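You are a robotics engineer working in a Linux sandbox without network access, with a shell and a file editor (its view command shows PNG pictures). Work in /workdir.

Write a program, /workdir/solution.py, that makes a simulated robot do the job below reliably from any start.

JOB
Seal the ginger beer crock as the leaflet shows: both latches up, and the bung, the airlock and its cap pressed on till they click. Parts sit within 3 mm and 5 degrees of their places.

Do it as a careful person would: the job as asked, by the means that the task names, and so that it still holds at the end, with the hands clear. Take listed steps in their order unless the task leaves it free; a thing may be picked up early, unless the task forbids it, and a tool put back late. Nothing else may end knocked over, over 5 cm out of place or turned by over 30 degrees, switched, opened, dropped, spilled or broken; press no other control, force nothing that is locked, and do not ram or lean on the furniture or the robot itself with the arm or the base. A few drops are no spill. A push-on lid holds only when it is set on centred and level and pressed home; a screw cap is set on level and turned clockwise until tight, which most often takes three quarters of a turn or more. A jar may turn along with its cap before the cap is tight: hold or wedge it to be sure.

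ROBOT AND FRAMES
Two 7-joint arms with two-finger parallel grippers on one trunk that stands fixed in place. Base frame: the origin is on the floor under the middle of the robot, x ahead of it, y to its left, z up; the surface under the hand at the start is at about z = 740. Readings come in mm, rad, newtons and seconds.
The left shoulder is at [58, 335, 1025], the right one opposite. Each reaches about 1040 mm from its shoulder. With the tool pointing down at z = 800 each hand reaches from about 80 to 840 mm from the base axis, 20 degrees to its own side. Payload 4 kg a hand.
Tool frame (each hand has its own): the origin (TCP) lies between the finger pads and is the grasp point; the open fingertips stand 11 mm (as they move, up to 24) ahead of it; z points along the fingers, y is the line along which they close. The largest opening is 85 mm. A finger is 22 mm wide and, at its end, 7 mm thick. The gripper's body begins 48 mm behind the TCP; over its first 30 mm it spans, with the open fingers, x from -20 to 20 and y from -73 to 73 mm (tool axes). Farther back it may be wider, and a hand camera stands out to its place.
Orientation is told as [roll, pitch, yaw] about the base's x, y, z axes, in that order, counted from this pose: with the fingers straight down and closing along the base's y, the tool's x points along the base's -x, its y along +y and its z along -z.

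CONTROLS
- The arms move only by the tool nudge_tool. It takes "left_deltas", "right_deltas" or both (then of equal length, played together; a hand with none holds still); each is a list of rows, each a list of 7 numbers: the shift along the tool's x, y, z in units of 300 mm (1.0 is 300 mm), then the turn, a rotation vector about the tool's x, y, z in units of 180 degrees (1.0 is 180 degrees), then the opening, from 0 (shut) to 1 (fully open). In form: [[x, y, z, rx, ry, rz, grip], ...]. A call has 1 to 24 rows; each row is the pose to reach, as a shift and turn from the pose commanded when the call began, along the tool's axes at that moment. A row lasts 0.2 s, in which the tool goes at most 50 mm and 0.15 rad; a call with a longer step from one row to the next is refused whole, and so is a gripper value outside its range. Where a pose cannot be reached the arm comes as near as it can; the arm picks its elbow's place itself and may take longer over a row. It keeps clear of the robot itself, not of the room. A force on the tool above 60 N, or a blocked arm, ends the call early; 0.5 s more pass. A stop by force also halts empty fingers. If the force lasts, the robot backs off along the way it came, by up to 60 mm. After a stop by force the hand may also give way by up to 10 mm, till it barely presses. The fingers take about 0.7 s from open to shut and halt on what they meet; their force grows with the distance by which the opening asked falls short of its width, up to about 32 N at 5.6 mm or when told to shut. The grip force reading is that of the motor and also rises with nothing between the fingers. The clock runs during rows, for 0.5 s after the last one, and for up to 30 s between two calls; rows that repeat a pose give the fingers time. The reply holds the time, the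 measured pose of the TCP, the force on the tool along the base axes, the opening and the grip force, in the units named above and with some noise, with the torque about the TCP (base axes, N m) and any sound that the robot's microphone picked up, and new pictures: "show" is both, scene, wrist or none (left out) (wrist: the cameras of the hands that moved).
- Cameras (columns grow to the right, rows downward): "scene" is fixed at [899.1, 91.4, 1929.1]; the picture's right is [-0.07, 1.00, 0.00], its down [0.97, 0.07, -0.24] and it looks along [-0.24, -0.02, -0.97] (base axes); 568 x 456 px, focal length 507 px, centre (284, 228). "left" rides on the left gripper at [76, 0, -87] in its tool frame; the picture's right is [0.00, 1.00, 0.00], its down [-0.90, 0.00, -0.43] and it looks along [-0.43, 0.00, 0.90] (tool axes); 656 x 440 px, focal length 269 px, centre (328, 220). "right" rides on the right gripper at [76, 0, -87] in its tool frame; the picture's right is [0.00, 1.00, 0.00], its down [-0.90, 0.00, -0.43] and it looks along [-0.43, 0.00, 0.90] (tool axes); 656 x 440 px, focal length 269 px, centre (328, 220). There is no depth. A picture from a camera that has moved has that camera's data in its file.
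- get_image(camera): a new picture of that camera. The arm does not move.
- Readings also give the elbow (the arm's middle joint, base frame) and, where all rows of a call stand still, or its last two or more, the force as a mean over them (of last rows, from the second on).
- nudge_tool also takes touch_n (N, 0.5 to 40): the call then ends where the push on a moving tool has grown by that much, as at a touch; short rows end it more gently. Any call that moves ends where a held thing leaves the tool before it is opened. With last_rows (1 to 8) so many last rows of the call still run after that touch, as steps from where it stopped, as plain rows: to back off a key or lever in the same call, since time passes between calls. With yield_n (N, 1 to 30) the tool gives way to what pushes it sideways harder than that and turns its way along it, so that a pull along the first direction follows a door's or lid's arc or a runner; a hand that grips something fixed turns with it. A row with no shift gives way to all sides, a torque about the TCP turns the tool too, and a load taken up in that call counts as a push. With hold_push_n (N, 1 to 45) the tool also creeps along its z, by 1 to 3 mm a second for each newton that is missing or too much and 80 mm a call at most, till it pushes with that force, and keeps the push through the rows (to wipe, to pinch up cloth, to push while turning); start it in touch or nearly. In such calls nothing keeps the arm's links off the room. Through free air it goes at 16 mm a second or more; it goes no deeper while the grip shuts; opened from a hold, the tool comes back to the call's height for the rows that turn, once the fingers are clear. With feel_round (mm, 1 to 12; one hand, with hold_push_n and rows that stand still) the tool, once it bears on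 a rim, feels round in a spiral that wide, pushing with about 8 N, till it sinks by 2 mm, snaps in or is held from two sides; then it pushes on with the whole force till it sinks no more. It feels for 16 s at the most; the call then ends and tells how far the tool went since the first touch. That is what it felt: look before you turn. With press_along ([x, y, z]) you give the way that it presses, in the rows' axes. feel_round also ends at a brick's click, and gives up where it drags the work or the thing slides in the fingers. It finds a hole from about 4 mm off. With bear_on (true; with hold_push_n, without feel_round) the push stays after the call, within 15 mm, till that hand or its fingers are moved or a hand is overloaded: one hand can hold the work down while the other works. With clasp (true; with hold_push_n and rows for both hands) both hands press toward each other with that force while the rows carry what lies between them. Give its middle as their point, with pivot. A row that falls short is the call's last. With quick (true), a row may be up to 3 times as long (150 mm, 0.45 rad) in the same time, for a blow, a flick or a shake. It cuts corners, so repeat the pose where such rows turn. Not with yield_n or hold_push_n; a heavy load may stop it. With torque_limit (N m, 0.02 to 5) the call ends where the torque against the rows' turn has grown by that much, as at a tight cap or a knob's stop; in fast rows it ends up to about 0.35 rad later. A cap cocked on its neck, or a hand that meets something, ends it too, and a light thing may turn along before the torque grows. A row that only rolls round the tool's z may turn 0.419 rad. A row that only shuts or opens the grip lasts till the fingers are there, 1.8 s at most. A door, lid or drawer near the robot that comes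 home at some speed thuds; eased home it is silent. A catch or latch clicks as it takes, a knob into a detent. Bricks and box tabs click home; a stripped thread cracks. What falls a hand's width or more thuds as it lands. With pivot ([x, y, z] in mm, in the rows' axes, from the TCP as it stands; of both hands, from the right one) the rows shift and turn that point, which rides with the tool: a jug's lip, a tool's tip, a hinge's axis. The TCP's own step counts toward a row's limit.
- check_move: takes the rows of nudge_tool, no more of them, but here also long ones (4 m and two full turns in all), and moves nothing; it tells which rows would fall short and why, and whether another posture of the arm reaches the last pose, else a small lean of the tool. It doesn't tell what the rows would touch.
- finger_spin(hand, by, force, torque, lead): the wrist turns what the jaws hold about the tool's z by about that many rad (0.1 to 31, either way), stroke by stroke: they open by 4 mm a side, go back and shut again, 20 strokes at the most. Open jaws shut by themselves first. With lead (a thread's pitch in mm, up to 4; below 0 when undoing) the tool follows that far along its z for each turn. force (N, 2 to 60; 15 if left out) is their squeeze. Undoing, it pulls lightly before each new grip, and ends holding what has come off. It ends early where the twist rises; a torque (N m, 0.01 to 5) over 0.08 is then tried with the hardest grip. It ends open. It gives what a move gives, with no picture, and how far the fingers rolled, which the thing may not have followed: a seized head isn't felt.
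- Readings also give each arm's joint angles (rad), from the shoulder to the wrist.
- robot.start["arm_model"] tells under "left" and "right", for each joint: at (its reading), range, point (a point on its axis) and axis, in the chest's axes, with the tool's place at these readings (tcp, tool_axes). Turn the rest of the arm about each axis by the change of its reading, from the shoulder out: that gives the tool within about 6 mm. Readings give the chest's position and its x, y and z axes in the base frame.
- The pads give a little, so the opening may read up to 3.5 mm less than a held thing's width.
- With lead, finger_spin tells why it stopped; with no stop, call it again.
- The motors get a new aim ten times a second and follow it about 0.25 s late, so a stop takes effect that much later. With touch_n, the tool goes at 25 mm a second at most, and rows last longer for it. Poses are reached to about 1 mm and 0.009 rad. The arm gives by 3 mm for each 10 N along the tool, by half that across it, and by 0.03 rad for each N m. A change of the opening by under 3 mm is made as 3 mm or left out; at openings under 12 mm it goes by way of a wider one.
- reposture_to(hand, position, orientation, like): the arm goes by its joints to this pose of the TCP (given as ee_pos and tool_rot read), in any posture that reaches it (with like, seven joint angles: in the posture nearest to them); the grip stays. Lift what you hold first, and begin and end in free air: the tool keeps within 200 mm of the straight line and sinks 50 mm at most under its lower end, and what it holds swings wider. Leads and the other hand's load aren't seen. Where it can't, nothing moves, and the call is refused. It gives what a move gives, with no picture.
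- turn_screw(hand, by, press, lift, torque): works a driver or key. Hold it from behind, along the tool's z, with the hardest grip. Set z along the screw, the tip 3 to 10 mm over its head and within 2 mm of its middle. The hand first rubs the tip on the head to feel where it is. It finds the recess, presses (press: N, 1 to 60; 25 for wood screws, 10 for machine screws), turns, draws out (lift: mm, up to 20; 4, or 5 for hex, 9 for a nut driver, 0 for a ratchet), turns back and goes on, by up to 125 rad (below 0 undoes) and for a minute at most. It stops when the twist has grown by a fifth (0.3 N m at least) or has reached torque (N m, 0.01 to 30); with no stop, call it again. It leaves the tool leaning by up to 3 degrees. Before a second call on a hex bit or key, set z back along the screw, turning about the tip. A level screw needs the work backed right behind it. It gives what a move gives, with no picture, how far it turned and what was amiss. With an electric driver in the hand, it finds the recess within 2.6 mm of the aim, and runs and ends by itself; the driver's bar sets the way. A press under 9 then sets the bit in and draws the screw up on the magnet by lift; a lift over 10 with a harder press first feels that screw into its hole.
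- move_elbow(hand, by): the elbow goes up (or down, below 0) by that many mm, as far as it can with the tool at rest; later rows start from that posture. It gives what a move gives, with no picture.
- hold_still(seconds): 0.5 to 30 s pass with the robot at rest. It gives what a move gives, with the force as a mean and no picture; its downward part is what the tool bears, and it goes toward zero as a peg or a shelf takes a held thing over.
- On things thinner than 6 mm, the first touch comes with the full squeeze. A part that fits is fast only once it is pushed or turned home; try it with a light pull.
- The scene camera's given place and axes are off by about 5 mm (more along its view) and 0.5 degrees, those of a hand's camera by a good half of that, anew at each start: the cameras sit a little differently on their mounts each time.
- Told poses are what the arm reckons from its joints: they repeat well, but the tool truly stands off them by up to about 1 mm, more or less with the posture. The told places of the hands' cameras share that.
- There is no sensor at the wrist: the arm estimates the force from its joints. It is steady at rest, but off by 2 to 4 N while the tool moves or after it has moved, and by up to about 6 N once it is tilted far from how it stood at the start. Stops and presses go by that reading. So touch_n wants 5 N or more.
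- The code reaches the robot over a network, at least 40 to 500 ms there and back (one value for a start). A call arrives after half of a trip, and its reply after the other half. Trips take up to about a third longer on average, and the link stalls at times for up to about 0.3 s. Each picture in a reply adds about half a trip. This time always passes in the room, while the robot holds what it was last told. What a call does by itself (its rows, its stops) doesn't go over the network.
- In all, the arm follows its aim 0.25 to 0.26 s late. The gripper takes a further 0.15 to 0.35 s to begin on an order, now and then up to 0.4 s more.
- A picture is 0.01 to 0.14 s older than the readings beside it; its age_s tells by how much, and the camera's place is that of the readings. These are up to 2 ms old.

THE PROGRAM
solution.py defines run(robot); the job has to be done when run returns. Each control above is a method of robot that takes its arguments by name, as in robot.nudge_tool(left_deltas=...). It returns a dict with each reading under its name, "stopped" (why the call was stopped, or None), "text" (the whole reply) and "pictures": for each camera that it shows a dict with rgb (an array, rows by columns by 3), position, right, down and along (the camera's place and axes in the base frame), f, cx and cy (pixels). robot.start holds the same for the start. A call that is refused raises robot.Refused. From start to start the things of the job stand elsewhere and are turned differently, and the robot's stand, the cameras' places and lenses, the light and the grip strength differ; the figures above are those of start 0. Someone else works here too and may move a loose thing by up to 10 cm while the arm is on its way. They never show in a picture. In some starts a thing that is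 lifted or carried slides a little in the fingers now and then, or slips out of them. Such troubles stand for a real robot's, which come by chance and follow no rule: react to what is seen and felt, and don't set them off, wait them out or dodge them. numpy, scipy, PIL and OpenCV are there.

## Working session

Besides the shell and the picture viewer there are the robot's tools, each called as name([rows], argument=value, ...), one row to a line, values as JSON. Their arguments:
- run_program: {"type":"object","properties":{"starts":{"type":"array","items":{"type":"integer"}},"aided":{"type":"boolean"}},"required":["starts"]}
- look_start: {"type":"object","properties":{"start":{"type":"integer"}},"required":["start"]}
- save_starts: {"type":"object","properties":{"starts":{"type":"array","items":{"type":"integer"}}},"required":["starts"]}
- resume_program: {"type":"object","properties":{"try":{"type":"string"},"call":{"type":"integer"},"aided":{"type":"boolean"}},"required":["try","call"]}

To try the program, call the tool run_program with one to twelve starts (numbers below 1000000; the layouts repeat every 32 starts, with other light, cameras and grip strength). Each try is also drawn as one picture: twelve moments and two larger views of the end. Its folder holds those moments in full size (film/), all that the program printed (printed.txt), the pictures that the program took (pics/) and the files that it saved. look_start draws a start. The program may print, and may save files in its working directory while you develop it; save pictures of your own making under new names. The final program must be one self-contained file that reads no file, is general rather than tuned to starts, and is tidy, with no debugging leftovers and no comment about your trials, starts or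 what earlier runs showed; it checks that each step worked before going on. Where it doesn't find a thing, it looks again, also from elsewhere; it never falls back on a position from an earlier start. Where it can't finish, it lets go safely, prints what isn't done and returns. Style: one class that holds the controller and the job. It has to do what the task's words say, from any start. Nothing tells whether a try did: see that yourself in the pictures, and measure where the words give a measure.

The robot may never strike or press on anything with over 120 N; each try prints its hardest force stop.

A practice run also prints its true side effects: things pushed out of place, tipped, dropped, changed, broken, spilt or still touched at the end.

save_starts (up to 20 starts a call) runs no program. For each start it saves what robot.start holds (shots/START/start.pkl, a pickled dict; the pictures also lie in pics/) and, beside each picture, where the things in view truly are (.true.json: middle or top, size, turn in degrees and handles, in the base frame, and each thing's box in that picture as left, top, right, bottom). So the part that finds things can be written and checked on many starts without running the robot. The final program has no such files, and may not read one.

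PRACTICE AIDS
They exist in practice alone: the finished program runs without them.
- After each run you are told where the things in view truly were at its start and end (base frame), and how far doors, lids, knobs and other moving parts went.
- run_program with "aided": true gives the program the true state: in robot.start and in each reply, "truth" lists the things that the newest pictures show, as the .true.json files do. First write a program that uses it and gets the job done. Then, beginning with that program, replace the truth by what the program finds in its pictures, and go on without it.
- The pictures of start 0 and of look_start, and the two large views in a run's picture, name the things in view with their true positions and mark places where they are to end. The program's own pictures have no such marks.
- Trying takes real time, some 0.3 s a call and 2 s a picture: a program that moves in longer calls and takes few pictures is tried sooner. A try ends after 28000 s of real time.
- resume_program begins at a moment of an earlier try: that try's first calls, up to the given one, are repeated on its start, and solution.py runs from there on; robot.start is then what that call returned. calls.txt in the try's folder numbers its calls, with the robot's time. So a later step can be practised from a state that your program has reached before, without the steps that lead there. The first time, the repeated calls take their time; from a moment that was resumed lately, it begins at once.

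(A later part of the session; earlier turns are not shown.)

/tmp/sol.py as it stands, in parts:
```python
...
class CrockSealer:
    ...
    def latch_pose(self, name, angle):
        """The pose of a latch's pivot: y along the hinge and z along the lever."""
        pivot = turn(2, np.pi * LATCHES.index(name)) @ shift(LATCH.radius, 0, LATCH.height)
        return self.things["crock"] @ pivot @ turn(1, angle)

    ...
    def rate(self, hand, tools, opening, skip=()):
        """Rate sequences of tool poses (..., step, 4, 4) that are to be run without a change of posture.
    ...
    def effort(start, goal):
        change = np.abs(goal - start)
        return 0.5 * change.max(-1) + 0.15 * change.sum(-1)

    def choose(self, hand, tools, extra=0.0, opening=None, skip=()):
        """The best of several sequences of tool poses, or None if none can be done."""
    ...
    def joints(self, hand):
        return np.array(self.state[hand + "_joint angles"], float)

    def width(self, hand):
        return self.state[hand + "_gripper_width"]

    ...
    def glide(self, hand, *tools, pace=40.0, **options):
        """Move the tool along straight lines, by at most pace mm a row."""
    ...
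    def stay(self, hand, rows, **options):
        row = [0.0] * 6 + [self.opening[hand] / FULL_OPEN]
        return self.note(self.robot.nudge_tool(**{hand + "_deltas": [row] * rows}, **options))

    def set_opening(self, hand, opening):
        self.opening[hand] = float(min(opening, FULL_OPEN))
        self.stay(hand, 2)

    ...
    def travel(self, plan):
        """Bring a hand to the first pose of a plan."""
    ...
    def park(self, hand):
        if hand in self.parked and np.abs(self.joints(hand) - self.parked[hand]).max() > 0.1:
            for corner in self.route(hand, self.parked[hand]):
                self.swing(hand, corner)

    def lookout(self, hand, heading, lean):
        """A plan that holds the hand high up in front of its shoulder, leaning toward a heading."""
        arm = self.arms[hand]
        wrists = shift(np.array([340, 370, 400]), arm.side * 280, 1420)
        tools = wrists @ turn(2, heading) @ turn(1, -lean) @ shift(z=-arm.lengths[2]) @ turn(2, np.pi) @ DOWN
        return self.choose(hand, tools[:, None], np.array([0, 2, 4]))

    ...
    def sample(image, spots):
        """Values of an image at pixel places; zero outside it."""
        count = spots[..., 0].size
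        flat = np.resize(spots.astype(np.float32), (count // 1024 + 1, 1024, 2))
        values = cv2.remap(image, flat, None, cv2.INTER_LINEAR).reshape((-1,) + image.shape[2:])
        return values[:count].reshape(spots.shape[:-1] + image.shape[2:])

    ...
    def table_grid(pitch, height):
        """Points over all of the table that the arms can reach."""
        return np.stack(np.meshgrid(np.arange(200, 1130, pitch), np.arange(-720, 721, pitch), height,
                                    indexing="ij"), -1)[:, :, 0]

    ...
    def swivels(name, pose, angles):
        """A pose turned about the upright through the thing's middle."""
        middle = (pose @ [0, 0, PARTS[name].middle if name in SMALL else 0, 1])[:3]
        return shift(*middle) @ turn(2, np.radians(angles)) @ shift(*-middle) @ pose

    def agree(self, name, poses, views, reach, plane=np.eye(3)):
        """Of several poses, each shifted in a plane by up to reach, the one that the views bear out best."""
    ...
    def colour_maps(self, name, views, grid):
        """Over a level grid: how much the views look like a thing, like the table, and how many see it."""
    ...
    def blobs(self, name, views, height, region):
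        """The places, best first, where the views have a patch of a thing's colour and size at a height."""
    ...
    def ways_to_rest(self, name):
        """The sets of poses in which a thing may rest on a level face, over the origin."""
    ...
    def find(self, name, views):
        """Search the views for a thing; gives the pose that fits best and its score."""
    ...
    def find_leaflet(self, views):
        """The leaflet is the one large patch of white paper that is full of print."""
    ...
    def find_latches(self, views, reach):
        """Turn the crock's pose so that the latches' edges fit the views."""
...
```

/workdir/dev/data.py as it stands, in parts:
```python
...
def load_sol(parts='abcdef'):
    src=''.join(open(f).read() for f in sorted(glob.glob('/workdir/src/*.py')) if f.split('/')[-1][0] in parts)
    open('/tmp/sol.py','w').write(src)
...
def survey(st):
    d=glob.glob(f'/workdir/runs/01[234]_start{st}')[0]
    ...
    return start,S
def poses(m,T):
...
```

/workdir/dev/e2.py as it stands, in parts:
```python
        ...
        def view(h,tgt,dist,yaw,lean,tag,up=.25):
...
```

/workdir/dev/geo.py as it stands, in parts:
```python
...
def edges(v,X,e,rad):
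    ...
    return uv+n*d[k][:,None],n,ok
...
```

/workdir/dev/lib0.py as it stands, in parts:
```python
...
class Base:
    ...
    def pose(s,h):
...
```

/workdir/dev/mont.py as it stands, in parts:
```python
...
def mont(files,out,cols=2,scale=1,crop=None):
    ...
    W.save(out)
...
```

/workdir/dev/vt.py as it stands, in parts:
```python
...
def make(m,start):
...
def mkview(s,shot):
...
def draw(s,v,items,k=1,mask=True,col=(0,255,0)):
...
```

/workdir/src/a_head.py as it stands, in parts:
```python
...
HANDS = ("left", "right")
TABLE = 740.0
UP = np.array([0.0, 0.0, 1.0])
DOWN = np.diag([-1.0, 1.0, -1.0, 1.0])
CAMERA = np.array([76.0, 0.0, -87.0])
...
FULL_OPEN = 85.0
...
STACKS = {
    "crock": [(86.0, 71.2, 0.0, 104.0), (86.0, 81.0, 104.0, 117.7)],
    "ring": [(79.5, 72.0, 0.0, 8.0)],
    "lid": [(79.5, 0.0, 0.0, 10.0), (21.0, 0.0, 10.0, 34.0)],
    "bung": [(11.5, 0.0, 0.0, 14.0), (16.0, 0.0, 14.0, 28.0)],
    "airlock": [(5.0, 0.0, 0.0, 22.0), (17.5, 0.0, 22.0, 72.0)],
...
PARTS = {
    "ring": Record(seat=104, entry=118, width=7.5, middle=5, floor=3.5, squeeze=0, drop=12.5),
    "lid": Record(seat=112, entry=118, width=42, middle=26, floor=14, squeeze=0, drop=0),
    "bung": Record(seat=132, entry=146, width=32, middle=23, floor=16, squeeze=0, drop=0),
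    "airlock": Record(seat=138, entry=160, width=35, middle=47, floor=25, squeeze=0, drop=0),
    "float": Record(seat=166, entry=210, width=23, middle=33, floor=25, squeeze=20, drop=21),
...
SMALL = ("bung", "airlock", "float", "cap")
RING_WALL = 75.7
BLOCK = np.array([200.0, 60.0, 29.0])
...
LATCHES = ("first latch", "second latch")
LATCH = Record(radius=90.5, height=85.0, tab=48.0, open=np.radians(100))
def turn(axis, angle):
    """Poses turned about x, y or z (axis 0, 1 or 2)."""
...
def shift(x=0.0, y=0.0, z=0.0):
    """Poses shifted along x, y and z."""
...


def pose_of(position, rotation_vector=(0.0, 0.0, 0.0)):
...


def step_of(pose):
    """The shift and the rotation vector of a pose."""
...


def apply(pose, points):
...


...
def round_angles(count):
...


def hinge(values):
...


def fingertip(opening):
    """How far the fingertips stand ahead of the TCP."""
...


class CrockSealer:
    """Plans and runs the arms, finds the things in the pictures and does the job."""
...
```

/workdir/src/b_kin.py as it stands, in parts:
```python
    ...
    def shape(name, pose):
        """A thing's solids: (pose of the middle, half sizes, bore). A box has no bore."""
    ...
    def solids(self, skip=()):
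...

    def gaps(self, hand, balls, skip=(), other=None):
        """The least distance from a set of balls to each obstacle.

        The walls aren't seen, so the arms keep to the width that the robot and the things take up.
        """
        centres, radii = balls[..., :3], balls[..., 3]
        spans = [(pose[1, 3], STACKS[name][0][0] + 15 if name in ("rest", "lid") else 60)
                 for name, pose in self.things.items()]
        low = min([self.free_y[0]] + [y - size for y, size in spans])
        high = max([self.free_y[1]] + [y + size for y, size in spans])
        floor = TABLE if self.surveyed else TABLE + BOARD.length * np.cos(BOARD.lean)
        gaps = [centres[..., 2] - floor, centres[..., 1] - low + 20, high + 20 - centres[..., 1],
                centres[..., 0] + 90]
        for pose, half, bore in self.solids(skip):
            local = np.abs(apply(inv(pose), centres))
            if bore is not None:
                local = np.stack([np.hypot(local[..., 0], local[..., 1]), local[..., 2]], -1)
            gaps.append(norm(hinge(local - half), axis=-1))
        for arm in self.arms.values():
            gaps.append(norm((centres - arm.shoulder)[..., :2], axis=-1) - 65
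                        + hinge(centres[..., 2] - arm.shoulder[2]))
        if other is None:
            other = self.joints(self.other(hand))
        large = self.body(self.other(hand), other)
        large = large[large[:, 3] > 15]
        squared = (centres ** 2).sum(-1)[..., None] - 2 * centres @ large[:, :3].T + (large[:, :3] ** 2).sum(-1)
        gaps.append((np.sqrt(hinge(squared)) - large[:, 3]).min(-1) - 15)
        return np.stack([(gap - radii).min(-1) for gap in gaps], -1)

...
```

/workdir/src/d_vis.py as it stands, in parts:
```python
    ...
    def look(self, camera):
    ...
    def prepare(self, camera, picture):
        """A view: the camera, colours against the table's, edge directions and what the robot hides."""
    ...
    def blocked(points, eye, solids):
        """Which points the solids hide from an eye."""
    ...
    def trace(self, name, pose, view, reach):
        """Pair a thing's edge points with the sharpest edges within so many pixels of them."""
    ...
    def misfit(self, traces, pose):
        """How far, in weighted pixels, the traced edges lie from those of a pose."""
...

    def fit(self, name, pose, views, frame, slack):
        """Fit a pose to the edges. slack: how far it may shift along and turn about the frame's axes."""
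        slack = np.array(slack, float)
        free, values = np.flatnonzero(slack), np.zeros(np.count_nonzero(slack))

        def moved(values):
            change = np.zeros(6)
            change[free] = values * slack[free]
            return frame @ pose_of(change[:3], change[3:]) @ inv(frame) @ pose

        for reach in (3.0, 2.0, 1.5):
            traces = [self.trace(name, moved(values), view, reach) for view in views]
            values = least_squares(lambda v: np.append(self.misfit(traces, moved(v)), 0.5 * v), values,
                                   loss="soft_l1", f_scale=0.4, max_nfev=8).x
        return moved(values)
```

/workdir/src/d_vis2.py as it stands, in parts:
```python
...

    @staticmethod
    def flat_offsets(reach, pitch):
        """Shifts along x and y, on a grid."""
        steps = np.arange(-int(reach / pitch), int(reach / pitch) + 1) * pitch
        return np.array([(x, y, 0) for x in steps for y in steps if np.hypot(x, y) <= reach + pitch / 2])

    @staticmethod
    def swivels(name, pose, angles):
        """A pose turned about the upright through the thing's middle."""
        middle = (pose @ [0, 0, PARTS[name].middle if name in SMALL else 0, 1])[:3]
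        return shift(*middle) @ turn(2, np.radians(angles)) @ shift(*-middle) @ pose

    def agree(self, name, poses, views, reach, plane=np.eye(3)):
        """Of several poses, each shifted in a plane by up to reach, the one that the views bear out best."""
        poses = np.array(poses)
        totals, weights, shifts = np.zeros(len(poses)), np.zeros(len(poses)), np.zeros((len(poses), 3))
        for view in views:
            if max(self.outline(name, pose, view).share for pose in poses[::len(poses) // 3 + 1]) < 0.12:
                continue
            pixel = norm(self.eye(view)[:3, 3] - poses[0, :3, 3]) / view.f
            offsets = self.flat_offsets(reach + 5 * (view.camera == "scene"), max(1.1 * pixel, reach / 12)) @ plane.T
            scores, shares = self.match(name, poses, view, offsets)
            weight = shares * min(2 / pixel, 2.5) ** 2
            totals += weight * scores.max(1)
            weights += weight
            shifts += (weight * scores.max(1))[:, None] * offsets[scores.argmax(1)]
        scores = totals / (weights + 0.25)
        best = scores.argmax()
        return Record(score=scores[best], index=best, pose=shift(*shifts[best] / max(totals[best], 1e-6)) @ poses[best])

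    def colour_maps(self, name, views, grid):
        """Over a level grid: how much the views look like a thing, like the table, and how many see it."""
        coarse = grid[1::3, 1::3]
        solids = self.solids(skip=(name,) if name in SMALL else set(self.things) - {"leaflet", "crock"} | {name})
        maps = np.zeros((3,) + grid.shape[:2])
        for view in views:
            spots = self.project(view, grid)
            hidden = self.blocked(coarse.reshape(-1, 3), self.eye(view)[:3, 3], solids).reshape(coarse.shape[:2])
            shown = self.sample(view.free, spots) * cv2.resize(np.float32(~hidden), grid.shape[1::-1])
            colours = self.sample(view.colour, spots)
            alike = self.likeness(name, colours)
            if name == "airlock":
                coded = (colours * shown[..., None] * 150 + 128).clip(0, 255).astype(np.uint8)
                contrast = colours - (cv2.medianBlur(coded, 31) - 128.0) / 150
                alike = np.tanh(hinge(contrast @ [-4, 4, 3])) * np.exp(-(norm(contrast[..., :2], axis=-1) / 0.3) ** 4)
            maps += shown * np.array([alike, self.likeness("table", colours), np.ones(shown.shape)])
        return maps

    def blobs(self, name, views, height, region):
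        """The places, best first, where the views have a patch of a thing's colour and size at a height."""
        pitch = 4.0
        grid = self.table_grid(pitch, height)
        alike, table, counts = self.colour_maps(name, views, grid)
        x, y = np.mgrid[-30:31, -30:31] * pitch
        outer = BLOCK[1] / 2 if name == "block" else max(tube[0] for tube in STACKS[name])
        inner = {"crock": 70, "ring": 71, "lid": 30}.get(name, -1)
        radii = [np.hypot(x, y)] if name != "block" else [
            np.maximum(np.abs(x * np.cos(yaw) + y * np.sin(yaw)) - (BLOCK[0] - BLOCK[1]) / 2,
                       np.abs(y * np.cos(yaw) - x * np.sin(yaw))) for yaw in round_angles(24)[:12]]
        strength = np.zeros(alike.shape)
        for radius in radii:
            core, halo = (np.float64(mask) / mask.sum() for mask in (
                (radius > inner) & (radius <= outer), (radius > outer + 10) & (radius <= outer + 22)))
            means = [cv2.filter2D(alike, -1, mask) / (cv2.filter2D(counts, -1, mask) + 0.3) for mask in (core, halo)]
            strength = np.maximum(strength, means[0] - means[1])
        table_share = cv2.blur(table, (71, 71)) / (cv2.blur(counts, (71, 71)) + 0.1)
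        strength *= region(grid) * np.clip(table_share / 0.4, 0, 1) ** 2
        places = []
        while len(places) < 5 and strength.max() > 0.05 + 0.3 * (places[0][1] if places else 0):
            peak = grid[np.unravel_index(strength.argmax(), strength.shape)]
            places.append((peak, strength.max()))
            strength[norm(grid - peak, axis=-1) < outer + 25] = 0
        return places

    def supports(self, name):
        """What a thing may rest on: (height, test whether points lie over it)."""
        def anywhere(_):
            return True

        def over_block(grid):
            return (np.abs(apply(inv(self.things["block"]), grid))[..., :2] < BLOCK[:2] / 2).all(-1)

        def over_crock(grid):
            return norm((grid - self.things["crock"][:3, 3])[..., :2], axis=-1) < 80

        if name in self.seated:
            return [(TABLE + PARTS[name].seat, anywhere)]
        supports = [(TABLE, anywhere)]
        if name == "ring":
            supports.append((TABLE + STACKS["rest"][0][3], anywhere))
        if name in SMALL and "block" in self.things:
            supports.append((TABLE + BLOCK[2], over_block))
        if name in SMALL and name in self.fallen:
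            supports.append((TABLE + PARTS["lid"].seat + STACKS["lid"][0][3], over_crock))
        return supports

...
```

```bash
cd /workdir; cat > t11.py <<'E'
from dev.vt import *
m=load_sol('abcd'); I=[]
for st in (53,39,54):
    start,S=survey(st); P=poses(m,S[0]['T']); s=make(m,start)
    V=[mkview(s,x) for x in S if x['tag']!='park' or x['cam']=='scene']
    s.things['leaflet']=s.find_leaflet(V).pose
    for n in('crock','lid','ring'): s.things[n]=P[n]
    it=[]
    for p,q in s.blobs('block',V,769,lambda g:True):
        r=s.agree('block',m.shift(p[0],p[1],740)@s.ways_to_rest('block')[0],V,40); r=s.agree('block',s.swivels('block',r.pose,np.arange(-12,13,3)),V,8)
        print(st,np.round(m.apply(m.inv(P['block']),r.pose[None,:3,3])[0,:2]),round(q,2),round(r.score,2)); it.append(('block',r.pose))
    s.latches={n:m.LATCH.open for n in m.LATCHES}; s.find_latches(V,5)
    for n in('block','cap','float','bung'): s.things[n]=P[n]
    c=P['airlock']@[0,0,47,1]
    print('   air',[(np.round(p-c[:3])[:2].tolist(),float(round(q,2))) for p,q in s.blobs('airlock',V,757,lambda g:True)], round(s.agree('airlock',[P['airlock']],V,10).score,2))
    a,t,c=s.colour_maps('airlock',V,s.table_grid(4.,757))
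    I+=[draw(s,V[4],it,mask=False), cv2.resize(np.uint8(np.dstack([a/(c+.3)*400,t/(c+.3)*150,c*0]).clip(0,255))[::-1,::-1],None,fx=1.8,fy=1.8)]
mont(I,'m.png',2,1)
E
OMP_NUM_THREADS=1 python3 t11.py
```

```text
53 [-1. -1.] 0.42 0.66
53 [-521.  -26.] 0.3 0.64
53 [ 7. -0.] 0.26 0.52
53 [135.  58.] 0.26 0.3
53 [-52.  -0.] 0.23 0.36
   air [([245.0, 407.0], 0.42), ([129.0, 463.0], 0.41), ([93.0, 39.0], 0.41), ([93.0, -85.0], 0.4), ([257.0, 355.0], 0.38)] 0.3
39 [-3. -2.] 0.39 0.7
39 [95. -0.] 0.32 0.39
39 [ 4. -2.] 0.27 0.56
39 [140.  80.] 0.26 0.58
39 [-57.  -1.] 0.22 0.4
   air [([-7.0, -4.0], 0.61), ([233.0, 652.0], 0.35), ([-143.0, 352.0], 0.34), ([229.0, 276.0], 0.31), ([77.0, 256.0], 0.3)] 0.47
54 [ 5. -1.] 0.38 0.65
54 [15. -1.] 0.25 0.57
54 [30. 60.] 0.25 0.31
54 [-49.  -1.] 0.24 0.43
54 [108.   2.] 0.21 0.23
   air [([385.0, 914.0], 0.47), ([353.0, 26.0], 0.42), ([13.0, -14.0], 0.42), ([-243.0, 818.0], 0.41), ([-19.0, 434.0], 0.37)] 0.55
```

View /workdir/m.png

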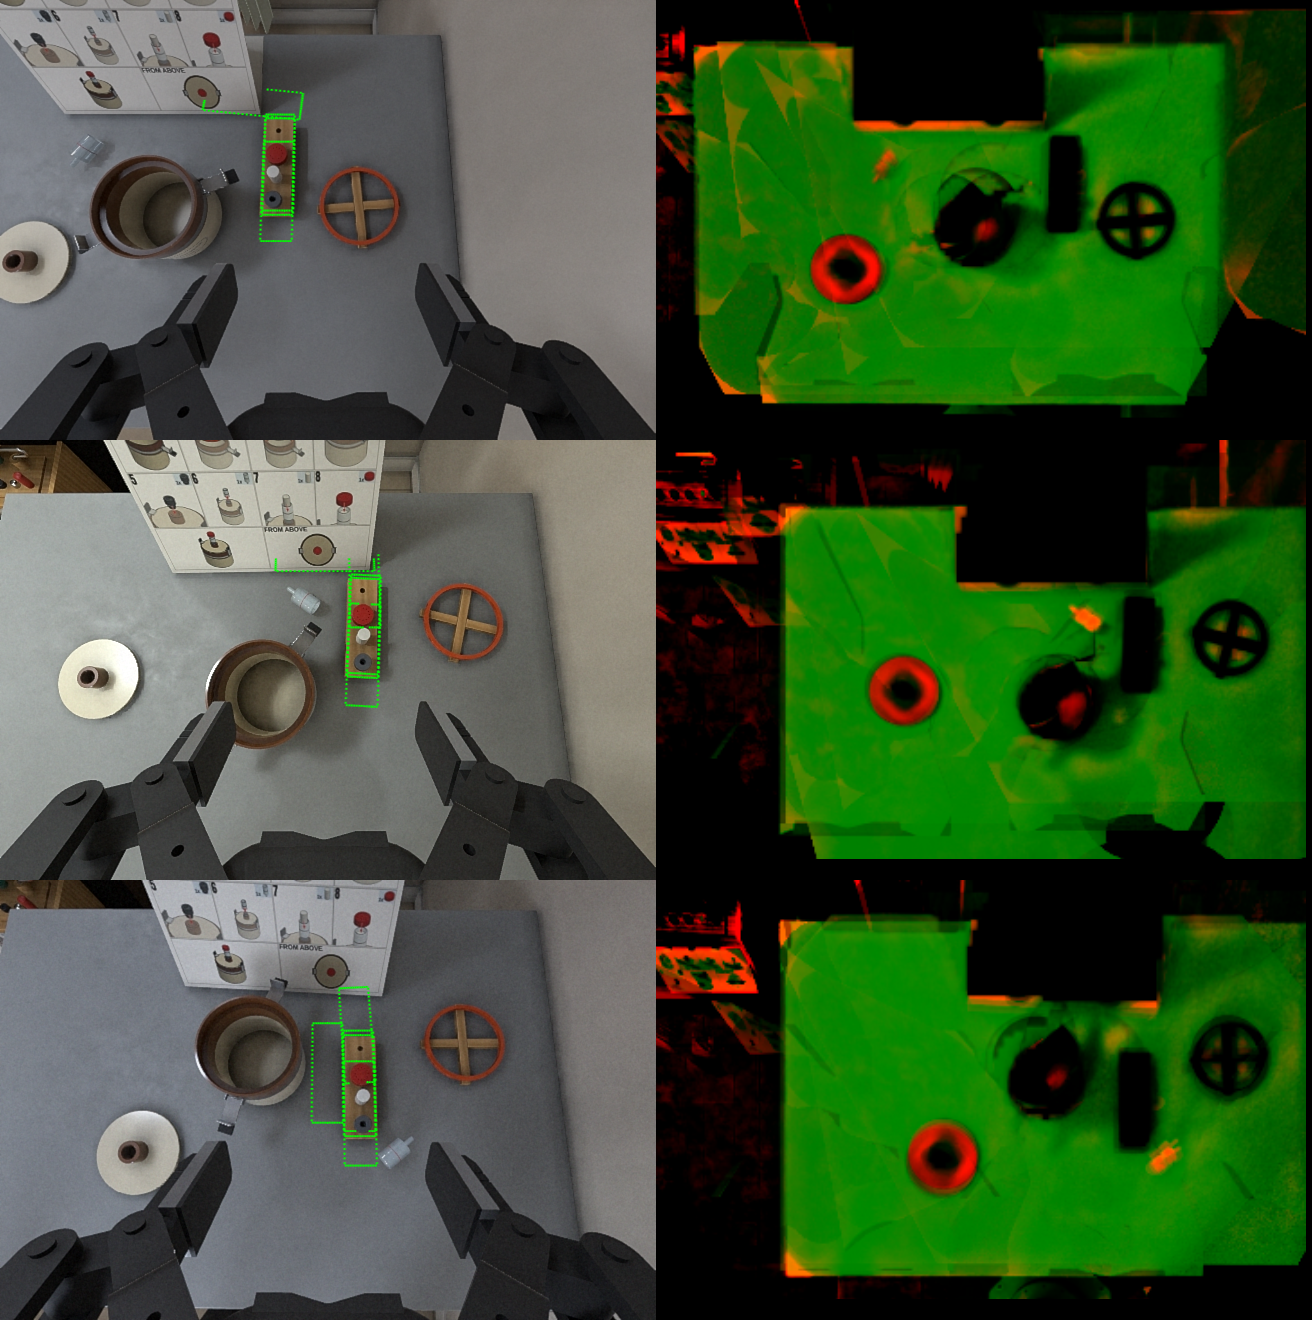

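```bash
cd /workdir; python3 - <<'E'
s=open('/workdir/src/b_kin.py').read()
s=s.replace('''    def gaps(self, hand, balls, skip=(), other=None):''','''    @staticmethod
    def distances(points, solids):
        """The distances of points from each solid."""
        distances = []
        for pose, half, bore in solids:
            local = np.abs(apply(inv(pose), points))
            if bore is not None:
                local = np.stack([np.hypot(local[..., 0], local[..., 1]), local[..., 2]], -1)
            distances.append(norm(hinge(local - half), axis=-1))
        return distances

    def gaps(self, hand, balls, skip=(), other=None):''')
s=s.replace('''                centres[..., 0] + 90]
        for pose, half, bore in self.solids(skip):
            local = np.abs(apply(inv(pose), centres))
            if bore is not None:
                local = np.stack([np.hypot(local[..., 0], local[..., 1]), local[..., 2]], -1)
            gaps.append(norm(hinge(local - half), axis=-1))
''','''                centres[..., 0] + 90] + self.distances(centres, self.solids(skip))
''')
open('/workdir/src/b_kin.py','w').write(s)
s=open('/workdir/src/d_vis2.py').read()
s=s.replace('''        table_share = cv2.blur(table, (71, 71)) / (cv2.blur(counts, (71, 71)) + 0.1)
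        strength *= region(grid) * np.clip(table_share / 0.4, 0, 1) ** 2
''','''        strength *= region(grid) * self.table_top(table / (counts + 0.1))
''')
s=s.replace('''    def blobs(self, name''','''    @staticmethod
    def table_top(likeness):
        """The inside of the largest patch of the table's colour, with all that stands in it."""
        patches = cv2.morphologyEx(np.uint8(likeness > 0.4), cv2.MORPH_OPEN, np.ones((7, 7)))
        borders = cv2.findContours(patches, cv2.RETR_EXTERNAL, cv2.CHAIN_APPROX_SIMPLE)[0]
        borders = [border for border in borders if cv2.contourArea(border) > 0.05 * patches.sum()]
        if borders:
            cv2.fillConvexPoly(patches, cv2.convexHull(np.vstack(borders)), 1)
        return cv2.erode(patches, np.ones((11, 11)))

    def blobs(self, name''')
s=s.replace('''            shown = self.sample(view.free, spots) * cv2.resize(np.float32(~hidden), grid.shape[1::-1])
''','''            shown = cv2.erode(cv2.resize(np.float32(~hidden), grid.shape[1::-1]), np.ones((3, 3)))
            shown *= self.sample(view.free, spots)
''')
s=s.replace('''        supports = [(TABLE, anywhere)]
''','''        supports = [(TABLE, vacant)]
''').replace('''        def over_block(grid):''','''        def vacant(grid):
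            foot = grid * [1, 1, 0] + (TABLE + 5) * UP
            return np.min(self.distances(foot, self.solids(skip=(name, "rest"))) + [np.full(grid.shape[:2], 99)], 0) > 10

        def over_block(grid):''')
s=s.replace('''        totals, weights, shifts = np.zeros(len(poses)), np.zeros(len(poses)), np.zeros((len(poses), 3))
''','''        totals, weights, seen = np.zeros((3, len(poses)))
        shifts = np.zeros((len(poses), 3))
''').replace('''            weights += weight
''','''            weights += weight
            seen += shares
''').replace('''        scores = totals / (weights + 0.25)
''','''        scores = totals / (weights + 0.25) * np.minimum(seen / (0.3 if len(views) == 1 else 0.9), 1)
''')
open('/workdir/src/d_vis2.py','w').write(s)
E
sed -i 's/np.cross(m.unit(d),s.things\[.crock.\]\[:2,0\])/np.linalg.det([m.unit(d),s.things["crock"][:2,0]])/' t9.py
OMP_NUM_THREADS=1 python3 t9.py 2>&1 | cut -d'|' -f1,6,10,11 | paste - -
```

```text
32 le 4 84/0|bl 5 44/34|ai 1/0 58/30|14s	33 le ? 81/0|bl 9 64/31|ai 6/1 37/33|14s
34 le ? 81/0|bl 2 68/29|ai 2/0 54/23|11s	35 le ? 80/0|bl 6 63/38|ai 6/1 51/26|12s
36 le 1 79/0|bl 0 59/34|ai 0/2 51/19|14s	37 le 5 84/0|bl 5 63/28|ai 5/1 64/27|18s
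38 le ? 78/0|bl 5 62/32|ai 3/2 54/23|13s	39 le ? 79/0|bl 4 71/39|ai 3/0 46/21|10s
40 le ? 80/0|bl 4 68/43|ai 4/2 56/25|11s	41 le ? 82/0|bl 7 60/34|ai 6/1 56/25|12s
42 le ? 72/0|bl 1 55/21|ai 2/0 53/30|11s	43 le ? 83/0|bl 4 58/37|ai 2/0 58/34|11s
44 le ? 82/0|bl 8 56/35|ai 7/1 51/33|10s	45 le ? 80/0|bl 4 63/33|ai 4/2 53/30|10s
46 le ? 80/0|bl 2 69/33|ai 1/0 58/22|13s	47 le 1 81/0|bl 2 66/35|ai 2/1 52/27|12s
48 le ? 79/0|bl 0 69/38|ai 1/2 54/32|13s	49 le ? 76/0|bl 2 69/37|ai 1/1 57/28|13s
50 le ? 81/0|bl 1 59/37|ai 3/0 58/30|11s	51 le ? 83/0|bl 3 59/28|ai 7/1 54/36|12s
52 le ? 82/0|bl 5 57/28|ai 3/3 50/23|12s	53 le ? 81/0|bl 2 67/37|ai 4/1 24/24|11s
54 le ? 79/0|bl 5 65/40|ai 12/0 28/23|11s	55 le ? 79/0|bl 2 62/32|ai 4/0 56/24|13s
56 le ? 79/0|bl 6 67/37|ai 7/0 52/25|12s	57 le ? 82/0|bl 2 65/34|ai 2/1 50/27|10s
58 le 0 83/0|bl 1 65/39|ai 1/3 53/28|13s	59 le ? 66/0|bl 1 61/34|ai 3/1 48/27|13s
60 le 4 81/0|bl 2 68/31|ai 1/1 49/26|12s	61 le ? 70/0|bl 4 56/33|ai 8/2 47/36|10s
62 le ? 83/0|bl 3 69/27|ai 4/1 50/27|10s	63 le ? 79/0|bl 3 61/34|ai 5/2 50/27|13s
```

```bash
cd /workdir; python3 - <<'E'
s=open('/workdir/src/d_vis.py').read()
i=s.index('    def fit(self')
s=s[:i]+'''    def fit(self, poses, view, frame, slack):
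        """The move of several things as one that fits them to a view's edges.

        slack: how far they may be expected to shift along and turn about the frame's axes.
        """
        slack = np.array(slack, float)
        free, values = np.flatnonzero(slack), np.zeros(np.count_nonzero(slack))

        def move(values):
            change = np.zeros(6)
            change[free] = values * slack[free]
            return frame @ pose_of(change[:3], change[3:]) @ inv(frame)

        def residuals(values):
            return np.concatenate([values] + [self.misfit([traces[name]], move(values) @ pose)
                                              for name, pose in poses.items()])

        for reach in (3.0, 2.0, 1.5):
            traces = {name: self.trace(name, move(values) @ pose, view, reach) for name, pose in poses.items()}
            values = least_squares(residuals, values, loss="soft_l1", f_scale=0.5, max_nfev=8).x
        return move(values)

'''
open('/workdir/src/d_vis.py','w').write(s)
s=open('/workdir/src/a_head.py').read()
s=s.replace('''RING_WALL = 75.7''','''STEPS = ("ring", "lid", "first latch", "second latch", "bung", "airlock", "float", "cap")
SNAPPING = ("bung", "airlock", "cap")
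RING_WALL = 75.7
HOVER = 60.0
SURE = 0.42''')
open('/workdir/src/a_head.py','w').write(s)
E
cat > src/e_track.py <<'E'
    # ------------------------------------------------------------------ keeping track of things

    @staticmethod
    def cheapest(plans):
        return min(filter(None, plans), key=lambda plan: plan.cost, default=None)

    @staticmethod
    def vantages(place):
        """Tool poses at a place that point at it from above, upright or leaning, and their costs."""
        leans, azimuths, rolls = np.array(
            [(lean, azimuth, roll) for lean in (0, 0.3, 0.6) for azimuth in round_angles(8 if lean else 1)
             for roll in round_angles(8)]).T
        return shift(*place) @ turn(2, azimuths) @ turn(1, leans) @ turn(2, rolls) @ DOWN, 4 * leans ** 2

    def look_at(self, place):
        """A closer view of a place, if a hand can get one."""
        tools, costs = self.vantages(place)
        tools = tools @ shift(-25, 0, -np.array([[190], [320]]))
        eyes = apply(tools, CAMERA[None]).reshape(-1, 3)
        hidden = self.blocked(eyes, place + 25 * UP, self.solids(skip=SMALL)).reshape(2, -1)
        plan = self.cheapest(self.choose(hand, tools[..., None, :, :], costs + 20 * hidden + [[0], [4]])
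                             for hand in HANDS)
        if not plan:
            return []
        self.travel(plan)
        return [self.look(plan.hand)]

    def survey(self):
        """Look over the table and find everything that isn't in a hand."""
        views = [] if self.things else [self.prepare(*item) for item in self.robot.start["pictures"].items()]
        for hand in HANDS:
            self.travel(self.lookout(hand, 0.0, 0.6))
            views.append(self.look(hand))
            self.travel(self.lookout(hand, 0.0, 0.0))
            self.parked[hand] = self.joints(hand)
        views.append(self.look("scene"))
        in_hand = [held.name for held in self.held.values() if held]
        names = ["leaflet", self.anchor()] + [name for name in ("lid", "ring", "block", "cap", "float", "bung", "airlock")
                                              if name not in self.seated + in_hand]
        for name in names[2:]:
            self.things.pop(name, None)
        scores = {name: self.take_in(name, views) for name in names}
        self.surveyed = scores["leaflet"] > SURE
        for name in names:
            tour = [np.array([x, y, TABLE]) for x in (550, 800) for y in (0, -330, 330)]
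            visited = []
            while scores[name] < SURE and tour and len(visited) < 10:
                place = self.things[name][:3, 3] if name in self.things else None
                if place is None or any(norm(place - other) < 50 for other in visited):
                    place = tour.pop(0)
                visited.append(place)
                views += self.look_at(place)
                scores[name] = self.take_in(name, views)
            if scores[name] < SURE and name not in ("leaflet", "block"):
                raise InterruptedError(f"the {name} isn't to be seen")
        self.surveyed = True

    def anchor(self):
        """The thing by which the crock is best recognised."""
        return "lid" if "lid" in self.seated else "crock"

    def take_in(self, name, views):
        """Search for a thing and note its pose; gives how sure that is."""
        found = self.find_leaflet(views) if name == "leaflet" else self.find(name, views)
        if found.score < SURE / 2:
            return found.score
        if name == self.anchor():
            self.things.setdefault("crock", found.pose)
            self.move(name, shift(*(found.pose - self.things[name])[:2, 3]))
            self.find_latches(views, 5)
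        else:
            self.things[name] = found.pose
            if name == "ring" and found.pose[2, 3] > TABLE + 6:
                self.things["rest"] = shift(*found.pose[:2, 3], TABLE)
        return found.score

    def move(self, name, change):
        """Note a move of a thing, and of all that goes with it."""
        stack = ["crock"] + self.seated
        for other in stack if name in stack else [name]:
            self.things[other] = change @ self.things[other]

    def locate(self, names, view):
        """Measure things that stand together, and about where they were last seen."""
        name = names[0]
        pose = self.things[name]
        lying = abs(pose[2, 2]) < 0.7
        turns = np.add.outer([0, 180], np.arange(-15, 16, 5)).ravel() if lying else [0]
        found = self.agree(name, self.swivels(name, pose, turns), [view], 14)
        if found.score < SURE * 0.8:
            raise InterruptedError(f"the {name} isn't where it was")
        self.move(name, found.pose @ inv(pose))
        self.move(name, self.fit({name: self.things[name] for name in names}, view,
                                 shift(*found.pose[:3, 3]), (4, 4, 0, 0, 0, 0.1 * lying)))

    def locate_crock(self, view):
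        self.locate([self.anchor()] + [name for name in self.seated[2:] if name != "float"][-1:], view)

    def calibrate(self, hand):
        """Find how the hand's camera really sits, from views of the crock that have to agree."""
        if hand in self.calibrated:
            return
        name = self.anchor()
        top = max(self.things[part][2, 3] + STACKS[part][-1][3] for part in ["crock"] + self.seated)
        tools, costs = self.vantages([*self.things["crock"][:2, 3], top])
        x, y, z, roll = np.transpose([(0, 45, -190, -0.9), (-30, -45, -190, 0), (0, 0, -190, 0.9),
                                      (10, 25, -70, 0.9), (15, 0, -70, 0), (10, -25, -70, -0.9)])
        plan = self.choose(hand, tools[:, None] @ turn(2, roll) @ shift(x, y, z), costs, FULL_OPEN)
        if not plan:
            return
        self.set_opening(hand, FULL_OPEN)
        self.travel(plan)
        views, traces = [], []
        for tool in plan.tools:
            if views:
                self.expect(self.glide(hand, tool))
            views.append(self.look(hand))
            self.locate([name], views[-1])
            traces.append(self.trace(name, self.things[name], views[-1], 3.0))
        slack = np.array([2.5, 2.5, 2.5, 0.005, 0.005, 0.005, 20, 20, 0.6])
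        values, pose = np.zeros(9), self.things[name]

        def residuals(values):
            self.mount[hand] = (values * slack)[:6]
            return np.append(0.5 * values, self.misfit(traces, shift(*(values * slack)[6:]) @ pose))

        for reach in (2.0, 1.5, 1.5):
            values = least_squares(residuals, values, loss="soft_l1", f_scale=0.5, max_nfev=15).x
            scatter = np.sqrt(np.mean(residuals(values) ** 2))
            traces = [self.trace(name, shift(*(values * slack)[6:]) @ pose, view, reach) for view in views]
        if scatter > 0.7 or np.abs(values).max() > 5:
            self.mount[hand] = np.zeros(6)
            raise InterruptedError("the views of the crock don't agree")
        self.move(name, shift(*(values * slack)[6:8]))
        self.find_latches(views, 1.5)
        self.calibrated.add(hand)

    def check_hold(self, hand, view):
        """Measure how the part lies in the fingers."""
        held, tool = self.held[hand], self.tool(hand)
        if not self.gripping(hand, held.name):
            raise InterruptedError(f"the {held.name} has slipped out")
        pads = tool @ shift(z=fingertip(self.width(hand)) - 8)
        pose, slack = tool @ held.pose, (0.7, 0.5, 0.7, 0.02 if held.name == "ring" else 0.004, 0.02, 0)
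        same = self.agree(held.name, [pose], [view], 1.5, tool[:3, [0, 2, 1]])
        tilts = pads @ turn(1, np.radians(np.arange(-28, 29, 4))) @ inv(pads) @ pose
        slid = self.agree(held.name, tilts, [view], 9, tool[:3, [0, 2, 1]])
        if slid.score > same.score + 0.08:
            pose, slack = slid.pose, (3, 0.5, 3, slack[3], 0.1, 0)
        held.pose = inv(tool) @ self.fit({held.name: pose}, view, pads, slack) @ pose

E
cat > src/f_job.py <<'E'
    # ------------------------------------------------------------------ handling parts

    @staticmethod
    def expect(stopped):
        if stopped:
            raise InterruptedError(stopped)

    def settle(self, hand, tool, **options):
        """Go to a tool pose and take out what is left of the error."""
        for _ in range(3):
            self.expect(self.glide(hand, tool, **options))
            offset, rotation = step_of(inv(tool) @ self.tool(hand))
            if norm(offset) < 0.4 and norm(rotation) < 0.006:
                break

    def gripping(self, hand, name):
        part = PARTS[name]
        return max(part.squeeze + 1.2, 0.6 * part.width) < self.width(hand)

    @staticmethod
    def grips(name, leans, lying):
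        """Tool poses in a part's frame that hold it across its axis and lean from it by these angles."""
        part, sine, cosine = PARTS[name], np.abs(np.sin(leans)), np.cos(leans)
        height = np.maximum(part.middle, part.floor + 11 * sine + 7 * cosine)
        depth = np.minimum(12, (height - part.floor - 11 * sine) / np.maximum(cosine, 0.01))
        if lying:
            depth = np.minimum(depth, (part.width / 2 - 3.5 - 11 * np.abs(cosine)) / np.maximum(sine, 0.01))
        sides = np.array([[1], [-1]]) * RING_WALL if name == "ring" else 0
        grips = shift(0, sides, height) @ turn(1, leans) @ DOWN @ shift(z=depth - fingertip(part.width))
        return grips.reshape(-1, 4, 4)

    @staticmethod
    def approaches(grasps):
        """For tool poses at a grasp: the poses high above it, just behind it, at it and lifted."""
        hover = grasps @ shift(z=-HOVER)
        return np.stack([shift(z=80) @ hover, hover, grasps, shift(z=110) @ grasps], -3)

    def placings(self, name, grips):
        """For each grip and way round: the poses to look at a part's place, over it, in it and drawn back."""
        part = PARTS[name]
        tools = self.things["crock"] @ turn(2, round_angles(24)) @ grips[..., None, :, :]
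        last = shift(z=part.seat + part.drop) @ tools
        peek = shift(z=part.entry + 45) @ tools @ shift(y=110 * (name == "lid"))
        return np.stack([peek, shift(z=part.entry + 6) @ tools, last, last @ shift(z=-HOVER)], -3)

    def plan_pick(self, hand, name):
        """The best way for a hand to take a part so that it can then put it in its place."""
        pose, opening = self.things[name], PARTS[name].width + 22
        lying = abs(pose[2, 2]) < 0.7
        leans = np.radians([0, 12, 24, 36] if not lying else [32, 45, 58, 72, 90, 105])
        leans = np.union1d(leans, -leans)
        grips = self.grips(name, leans, lying)
        spun = turn(2, round_angles(2 if lying else 24)) @ grips[:, None]
        tools = self.approaches(pose @ spun)
        taking, first = self.rate(hand, tools, opening, skip=(name,))
        placing, second = self.rate(hand, self.placings(name, grips), opening, skip=(name,))
        awkward = 4 * (np.abs(leans) - 0.9) ** 2 if lying else 14 * leans ** 2
        costs = (taking + np.resize(awkward, len(grips))[:, None] + self.effort(self.joints(hand), first)
                 + (placing[:, None] + self.effort(first[:, :, None], second[:, None])).min(-1))
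        best = np.unravel_index(costs.argmin(), costs.shape)
        if np.isfinite(costs[best]):
            return Record(hand=hand, cost=costs[best], tools=tools[best], angles=first[best],
                          grip=spun[best], opening=opening)
        return None

    def pick(self, name, plan):
        """Take a part and lift it."""
        hand = plan.hand
        self.set_opening(hand, plan.opening)
        self.travel(plan)
        for step in (1, 2):
            axis = self.things[name][:3, 2]
            self.locate([name], self.look(hand))
            if axis @ self.things[name][:3, 2] < 0:
                raise InterruptedError(f"the {name} lies the other way round")
            tools = self.approaches(self.things[name] @ plan.grip)
            if step == 1:
                self.settle(hand, tools[1])
        self.expect(self.glide(hand, tools[2] @ shift(z=-32)))
        self.settle(hand, tools[2], pace=5, touch_n=12)
        self.set_opening(hand, PARTS[name].squeeze)
        if not self.gripping(hand, name):
            self.set_opening(hand, plan.opening)
            raise InterruptedError(f"the fingers missed the {name}")
        pose = inv(self.tool(hand)) @ self.things.pop(name)
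        self.held[hand] = Record(name=name, pose=shift(y=(inv(plan.grip) - pose)[1, 3]) @ pose)
        self.expect(self.glide(hand, shift(z=25) @ self.tool(hand), pace=8) or self.glide(hand, tools[3], pace=25))
        self.check_hold(hand, self.look(hand))

    def over_crock(self, hand, height):
        """The tool pose that holds the part upright on the crock's axis, with the least turn."""
        part = self.tool(hand) @ self.held[hand].pose
        righting = Rotation.align_vectors([UP], [part[:3, 2]])[0].as_rotvec()
        goal = pose_of(self.things["crock"][:3, 3] + height * UP, righting) @ shift(*-part[:3, 3])
        return goal @ self.tool(hand)

    def foot_height(self, hand):
        return (self.tool(hand) @ self.held[hand].pose - self.things["crock"])[2, 3]

    def push(self, hand, force, rows=6, **options):
        """Press straight down with a force."""
        down = (self.tool(hand)[:3, :3].T @ -UP).tolist()
        return self.stay(hand, rows, hold_push_n=force, press_along=down, **options)

    def press(self, hand):
        """Press harder and harder until the part snaps in, then ease off."""
        force = 0
        while "snap" not in self.heard and force < 36:
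            force = max(force + 7, 15)
            self.expect(self.push(hand, force, rows=8))
        self.push(hand, 2, rows=10)

    def let_go(self, hand):
        """Open the fingers and draw the hand back."""
        held, self.held[hand] = self.held[hand], None
        self.things[held.name] = self.tool(hand) @ held.pose
        self.set_opening(hand, self.width(hand) + 12)
        self.expect(self.glide(hand, self.tool(hand) @ shift(z=-HOVER), pace=15))

    def place(self, hand):
        """Put the held part in its place on the crock."""
        name = self.held[hand].name
        part = PARTS[name]
        plan = self.choose(hand, self.placings(name, inv(self.held[hand].pose)), opening=part.width + 12)
        if not plan:
            raise InterruptedError(f"the {name} can't be put in as it is held")
        self.travel(plan)
        for step in range(2):
            view = self.look(hand)
            self.check_hold(hand, view)
            if step == 0 or name != "lid":
                self.locate_crock(view)
            if step == 0:
                self.expect(self.glide(hand, self.over_crock(hand, part.entry + 30)))
            self.settle(hand, self.over_crock(hand, part.entry + 6), pace=15)
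        self.heard = ""
        self.glide(hand, self.over_crock(hand, part.seat + (part.drop or -6)), pace=3, touch_n=7)
        if self.foot_height(hand) > part.entry - 2.5 and name != "ring":
            self.push(hand, 8, feel_round=5)
        if name in SNAPPING:
            self.press(hand)
        self.let_go(hand)
        self.confirm(name, hand)

    def confirm(self, name, hand):
        """See that a part sits in its place."""
        self.set_opening(hand, FULL_OPEN)
        view = self.look(hand)
        pose = self.things[name] = self.things["crock"] @ shift(z=PARTS[name].seat)
        found = self.agree(name, [pose], [view], 2.5)
        if found.score < SURE * 0.7 or name in SNAPPING and "snap" not in self.heard:
            raise InterruptedError(f"the {name} doesn't sit right")
        self.seated.append(name)

    def fit_part(self, name):
        hand = next((hand for hand, held in self.held.items() if held), None)
        if not hand:
            plan = self.cheapest(self.plan_pick(hand, name) for hand in HANDS)
            if not plan:
                raise InterruptedError(f"the {name} is out of reach")
            hand = plan.hand
            if hand not in self.calibrated:
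                self.calibrate(hand)
                plan = self.plan_pick(hand, name) or plan
            self.pick(name, plan)
        self.place(hand)

    # ------------------------------------------------------------------ latches

    def latch_path(self, name, ways):
        """Tool poses that carry a latch's tab from where it is to shut, turned by each of some ways."""
        angles = np.linspace(self.latches[name], np.radians(3), 17)
        tabs = self.latch_pose(name, angles) @ shift(z=LATCH.tab) @ turn(1, -angles)
        return tabs @ ways[..., None, :, :] @ shift(z=8 - fingertip(26))

    def latch_angle(self, name, view):
        angles = np.radians(np.arange(0, 106, 5))
        found = self.agree(name, self.latch_pose(name, angles), [view], 2)
        return angles[found.index]

    def close_latch(self, name):
        leans = np.radians([-15, 0, 15, 30, 45])
        ways = turn(1, leans) @ turn(2, np.array([[0], [np.pi]])) @ DOWN

        def plan_for(hand):
            path = self.latch_path(name, ways)
            tools = np.concatenate([self.approaches(path[..., 0, :, :])[..., :3, :, :], path[..., 8::8, :, :],
                                    path[..., -1:, :, :] @ shift(z=-HOVER)], -3)
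            return self.choose(hand, tools, 5 * leans ** 2 + 3 * (hand not in self.calibrated), 48, skip=(name,))

        plan = self.cheapest(map(plan_for, HANDS))
        if not plan:
            raise InterruptedError(f"the {name} is out of reach")
        hand = plan.hand
        self.calibrate(hand)
        plan = plan_for(hand) or plan
        self.set_opening(hand, 48)
        self.travel(plan)
        for step in (1, 2):
            view = self.look(hand)
            self.locate_crock(view)
            path = self.latch_path(name, ways[plan.index])
            self.settle(hand, path[0] @ shift(z=-HOVER if step == 1 else -25))
        self.settle(hand, path[0], pace=5, touch_n=12)
        self.set_opening(hand, 23.5)
        self.heard = ""
        self.glide(hand, *path[1:])
        self.set_opening(hand, 44)
        self.expect(self.glide(hand, self.tool(hand) @ shift(z=-HOVER), pace=15))
        self.latches[name] = self.latch_angle(name, self.look(hand))
        if "click" not in self.heard:
            raise InterruptedError(f"the {name} hasn't clicked")
        self.latches[name] = 0.0

    # ------------------------------------------------------------------ the job

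    def recover(self):
        """Get clear of the work, see what is still in the hands and look at everything again."""
        for hand, held in self.held.items():
            if held and not self.gripping(hand, held.name):
                self.fallen.add(held.name)
                self.held[hand] = None
            if self.tool(hand)[2, 3] < TABLE + 270:
                self.glide(hand, shift(z=60) @ self.tool(hand), pace=20)
        self.survey()

    def do(self, step):
        """Do a step, and after any trouble look again and retry it."""
        for attempt in range(7):
            try:
                if attempt or not self.things:
                    self.recover()
                return self.close_latch(step) if step in LATCHES else self.fit_part(step)
            except InterruptedError as trouble:
                print(f"{step}: {trouble}")
        raise RuntimeError(f"the {step} couldn't be done")

    def run(self):
        for step in STEPS:
            self.do(step)
        for hand in HANDS:
            self.park(hand)


def run(robot):
    CrockSealer(robot).run()
E
cat > t12.py <<'E'
from dev.vt import *
import time
from multiprocessing import Pool
m=load_sol()
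def one(st):
    start,S=survey(st); T=S[0]['T']; P=poses(m,T); s=make(m,start); t=time.time()
    V=[mkview(s,x) for x in S if x['tag']!='park' or x['cam']=='scene']; out=f'{st} '
    s.things['leaflet']=s.find_leaflet(V).pose
    for n in P:
        if n!='leaflet': s.things[n]=P[n]
    s.find_latches(V,5); s.surveyed=True
    s.parked={h:s.joints(h) for h in m.HANDS}
    for n in m.STEPS:
        if n in m.LATCHES:
            leans = np.radians([-15, 0, 15, 30, 45]); ways = m.turn(1, leans) @ m.turn(2, np.array([[0], [np.pi]])) @ m.DOWN
            path = s.latch_path(n, ways)
            tools = np.concatenate([s.approaches(path[..., 0, :, :])[..., :3, :, :], path[..., 8::8, :, :], path[..., -1:, :, :] @ m.shift(z=-m.HOVER)], -3)
            p=s.cheapest(s.choose(h,tools,5*leans**2,48,skip=(n,)) for h in m.HANDS)
            out+='la NONE|' if not p else 'la %s%.0f %d|'%(p.hand[0],p.cost,np.degrees(leans[p.index[1]])); s.latches[n]=0
            continue
        p=s.cheapest(s.plan_pick(h,n) for h in m.HANDS)
        out+=n[:2]+' NONE|' if not p else '%s %s%.0f %d|'%(n[:2],p.hand[0],p.cost,round(np.degrees(np.arccos(-p.grip[2,2]))))
        s.things[n]=s.things['crock']@m.shift(z=m.PARTS[n].seat); s.seated.append(n)
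    return out+'%.0fs'%(time.time()-t)
if __name__=='__main__':
    sts=[int(a) for a in sys.argv[1:]] or range(32,64)
    cv2.setNumThreads(1)
    with Pool(2) as p: R=p.map(one,sts)
    for o in R: print(o)
E
OMP_NUM_THREADS=1 python3 t12.py
```

```text
32 ri l10 12|li r3 12|la NONE|la l4 14|bu l4 12|ai l5 58|fl l5 12|ca l6 12|9s
33 ri r10 12|li l3 0|la l5 -14|la l4 0|bu r4 12|ai r9 90|fl r4 12|ca r7 12|9s
34 ri r10 12|li l3 0|la l5 -14|la r4 14|bu r4 12|ai NONE|fl r4 12|ca r5 12|7s
35 ri r10 12|li l3 0|la l4 0|la r5 0|bu r4 0|ai NONE|fl r4 0|ca r5 12|6s
36 ri r10 12|li l3 0|la r4 0|la l5 -14|bu r4 0|ai NONE|fl r4 12|ca r5 12|8s
37 ri l10 12|li r3 0|la r4 14|la l4 14|bu l4 12|ai l8 90|fl l4 12|ca l5 12|8s
38 ri r10 12|li l3 0|la l5 0|la r4 0|bu r4 0|ai r5 58|fl r4 12|ca r6 12|7s
39 ri r10 12|li r4 12|la l4 14|la r4 0|bu r3 0|ai r6 58|fl r4 0|ca r5 12|7s
40 ri r10 12|li l3 12|la l4 14|la r4 14|bu r3 0|ai NONE|fl r4 12|ca r5 12|6s
41 ri r10 12|li l3 0|la l5 0|la r5 29|bu l4 0|ai r6 58|fl l4 12|ca l5 12|6s
42 ri r10 12|li l3 0|la r5 -14|la l4 14|bu r3 0|ai r2 0|fl r4 0|ca r5 0|6s
43 ri r10 12|li l3 12|la r4 14|la l4 14|bu r4 12|ai r7 90|fl r6 24|ca r8 24|6s
44 ri r11 24|li l3 12|la r5 14|la l4 14|bu r4 12|ai NONE|fl r4 12|ca r5 12|9s
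45 ri r10 12|li l3 0|la r4 14|la l4 14|bu r4 0|ai r15 72|fl r4 12|ca r5 12|7s
46 ri r12 24|li r3 12|la r4 14|la l5 29|bu r4 12|ai r5 72|fl r4 12|ca r6 12|8s
47 ri r10 12|li l3 0|la l4 0|la r4 0|bu r3 0|ai NONE|fl r4 0|ca r5 0|9s
48 ri r11 12|li l3 12|la l4 14|la NONE|bu r4 12|ai r9 90|fl r5 12|ca r5 12|6s
49 ri r10 12|li l3 12|la r7 -14|la r4 0|bu r4 0|ai NONE|fl r5 12|ca r6 0|6s
50 ri r10 12|li l4 12|la r8 -14|la l4 14|bu r4 12|ai r5 45|fl r4 12|ca r5 12|6s
51 ri r10 12|li l3 0|la l4 0|la r4 14|bu r3 0|ai r10 90|fl r4 0|ca r5 0|7s
52 ri r10 12|li l3 0|la l4 14|la r8 -14|bu r4 12|ai NONE|fl r4 12|ca r5 12|6s
53 ri r10 12|li l3 0|la r5 0|la l4 14|bu r4 12|ai NONE|fl r4 12|ca r5 12|7s
54 ri r10 12|li r3 0|la r4 14|la r8 -14|bu r4 0|ai r12 90|fl r4 12|ca r5 12|6s
55 ri r10 12|li l3 12|la r4 0|la r4 0|bu r3 0|ai r7 72|fl r4 0|ca r5 12|6s
56 ri r11 12|li l3 12|la l4 14|la r4 14|bu r3 0|ai r5 58|fl r4 0|ca r5 0|6s
57 ri r10 12|li l3 12|la r4 14|la r7 -14|bu r3 0|ai r9 45|fl r4 12|ca r5 12|6s
58 ri r10 12|li l3 0|la l4 14|la r4 0|bu r3 0|ai r9 72|fl r4 0|ca r5 12|6s
59 ri r11 12|li l3 12|la r6 -14|la l4 14|bu r4 0|ai r5 58|fl r5 12|ca r5 12|6s
60 ri r10 12|li l3 12|la r4 14|la l4 14|bu r4 0|ai r5 72|fl r4 0|ca r5 0|6s
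61 ri r10 12|li l3 12|la r5 -14|la r4 0|bu r3 0|ai NONE|fl r4 0|ca r5 12|6s
62 ri r10 12|li l3 12|la l4 14|la r6 -14|bu r4 12|ai NONE|fl r4 12|ca r7 24|6s
63 ri r10 12|li l3 0|la r4 0|la l4 14|bu r3 0|ai NONE|fl r4 0|ca r5 12|6s
```

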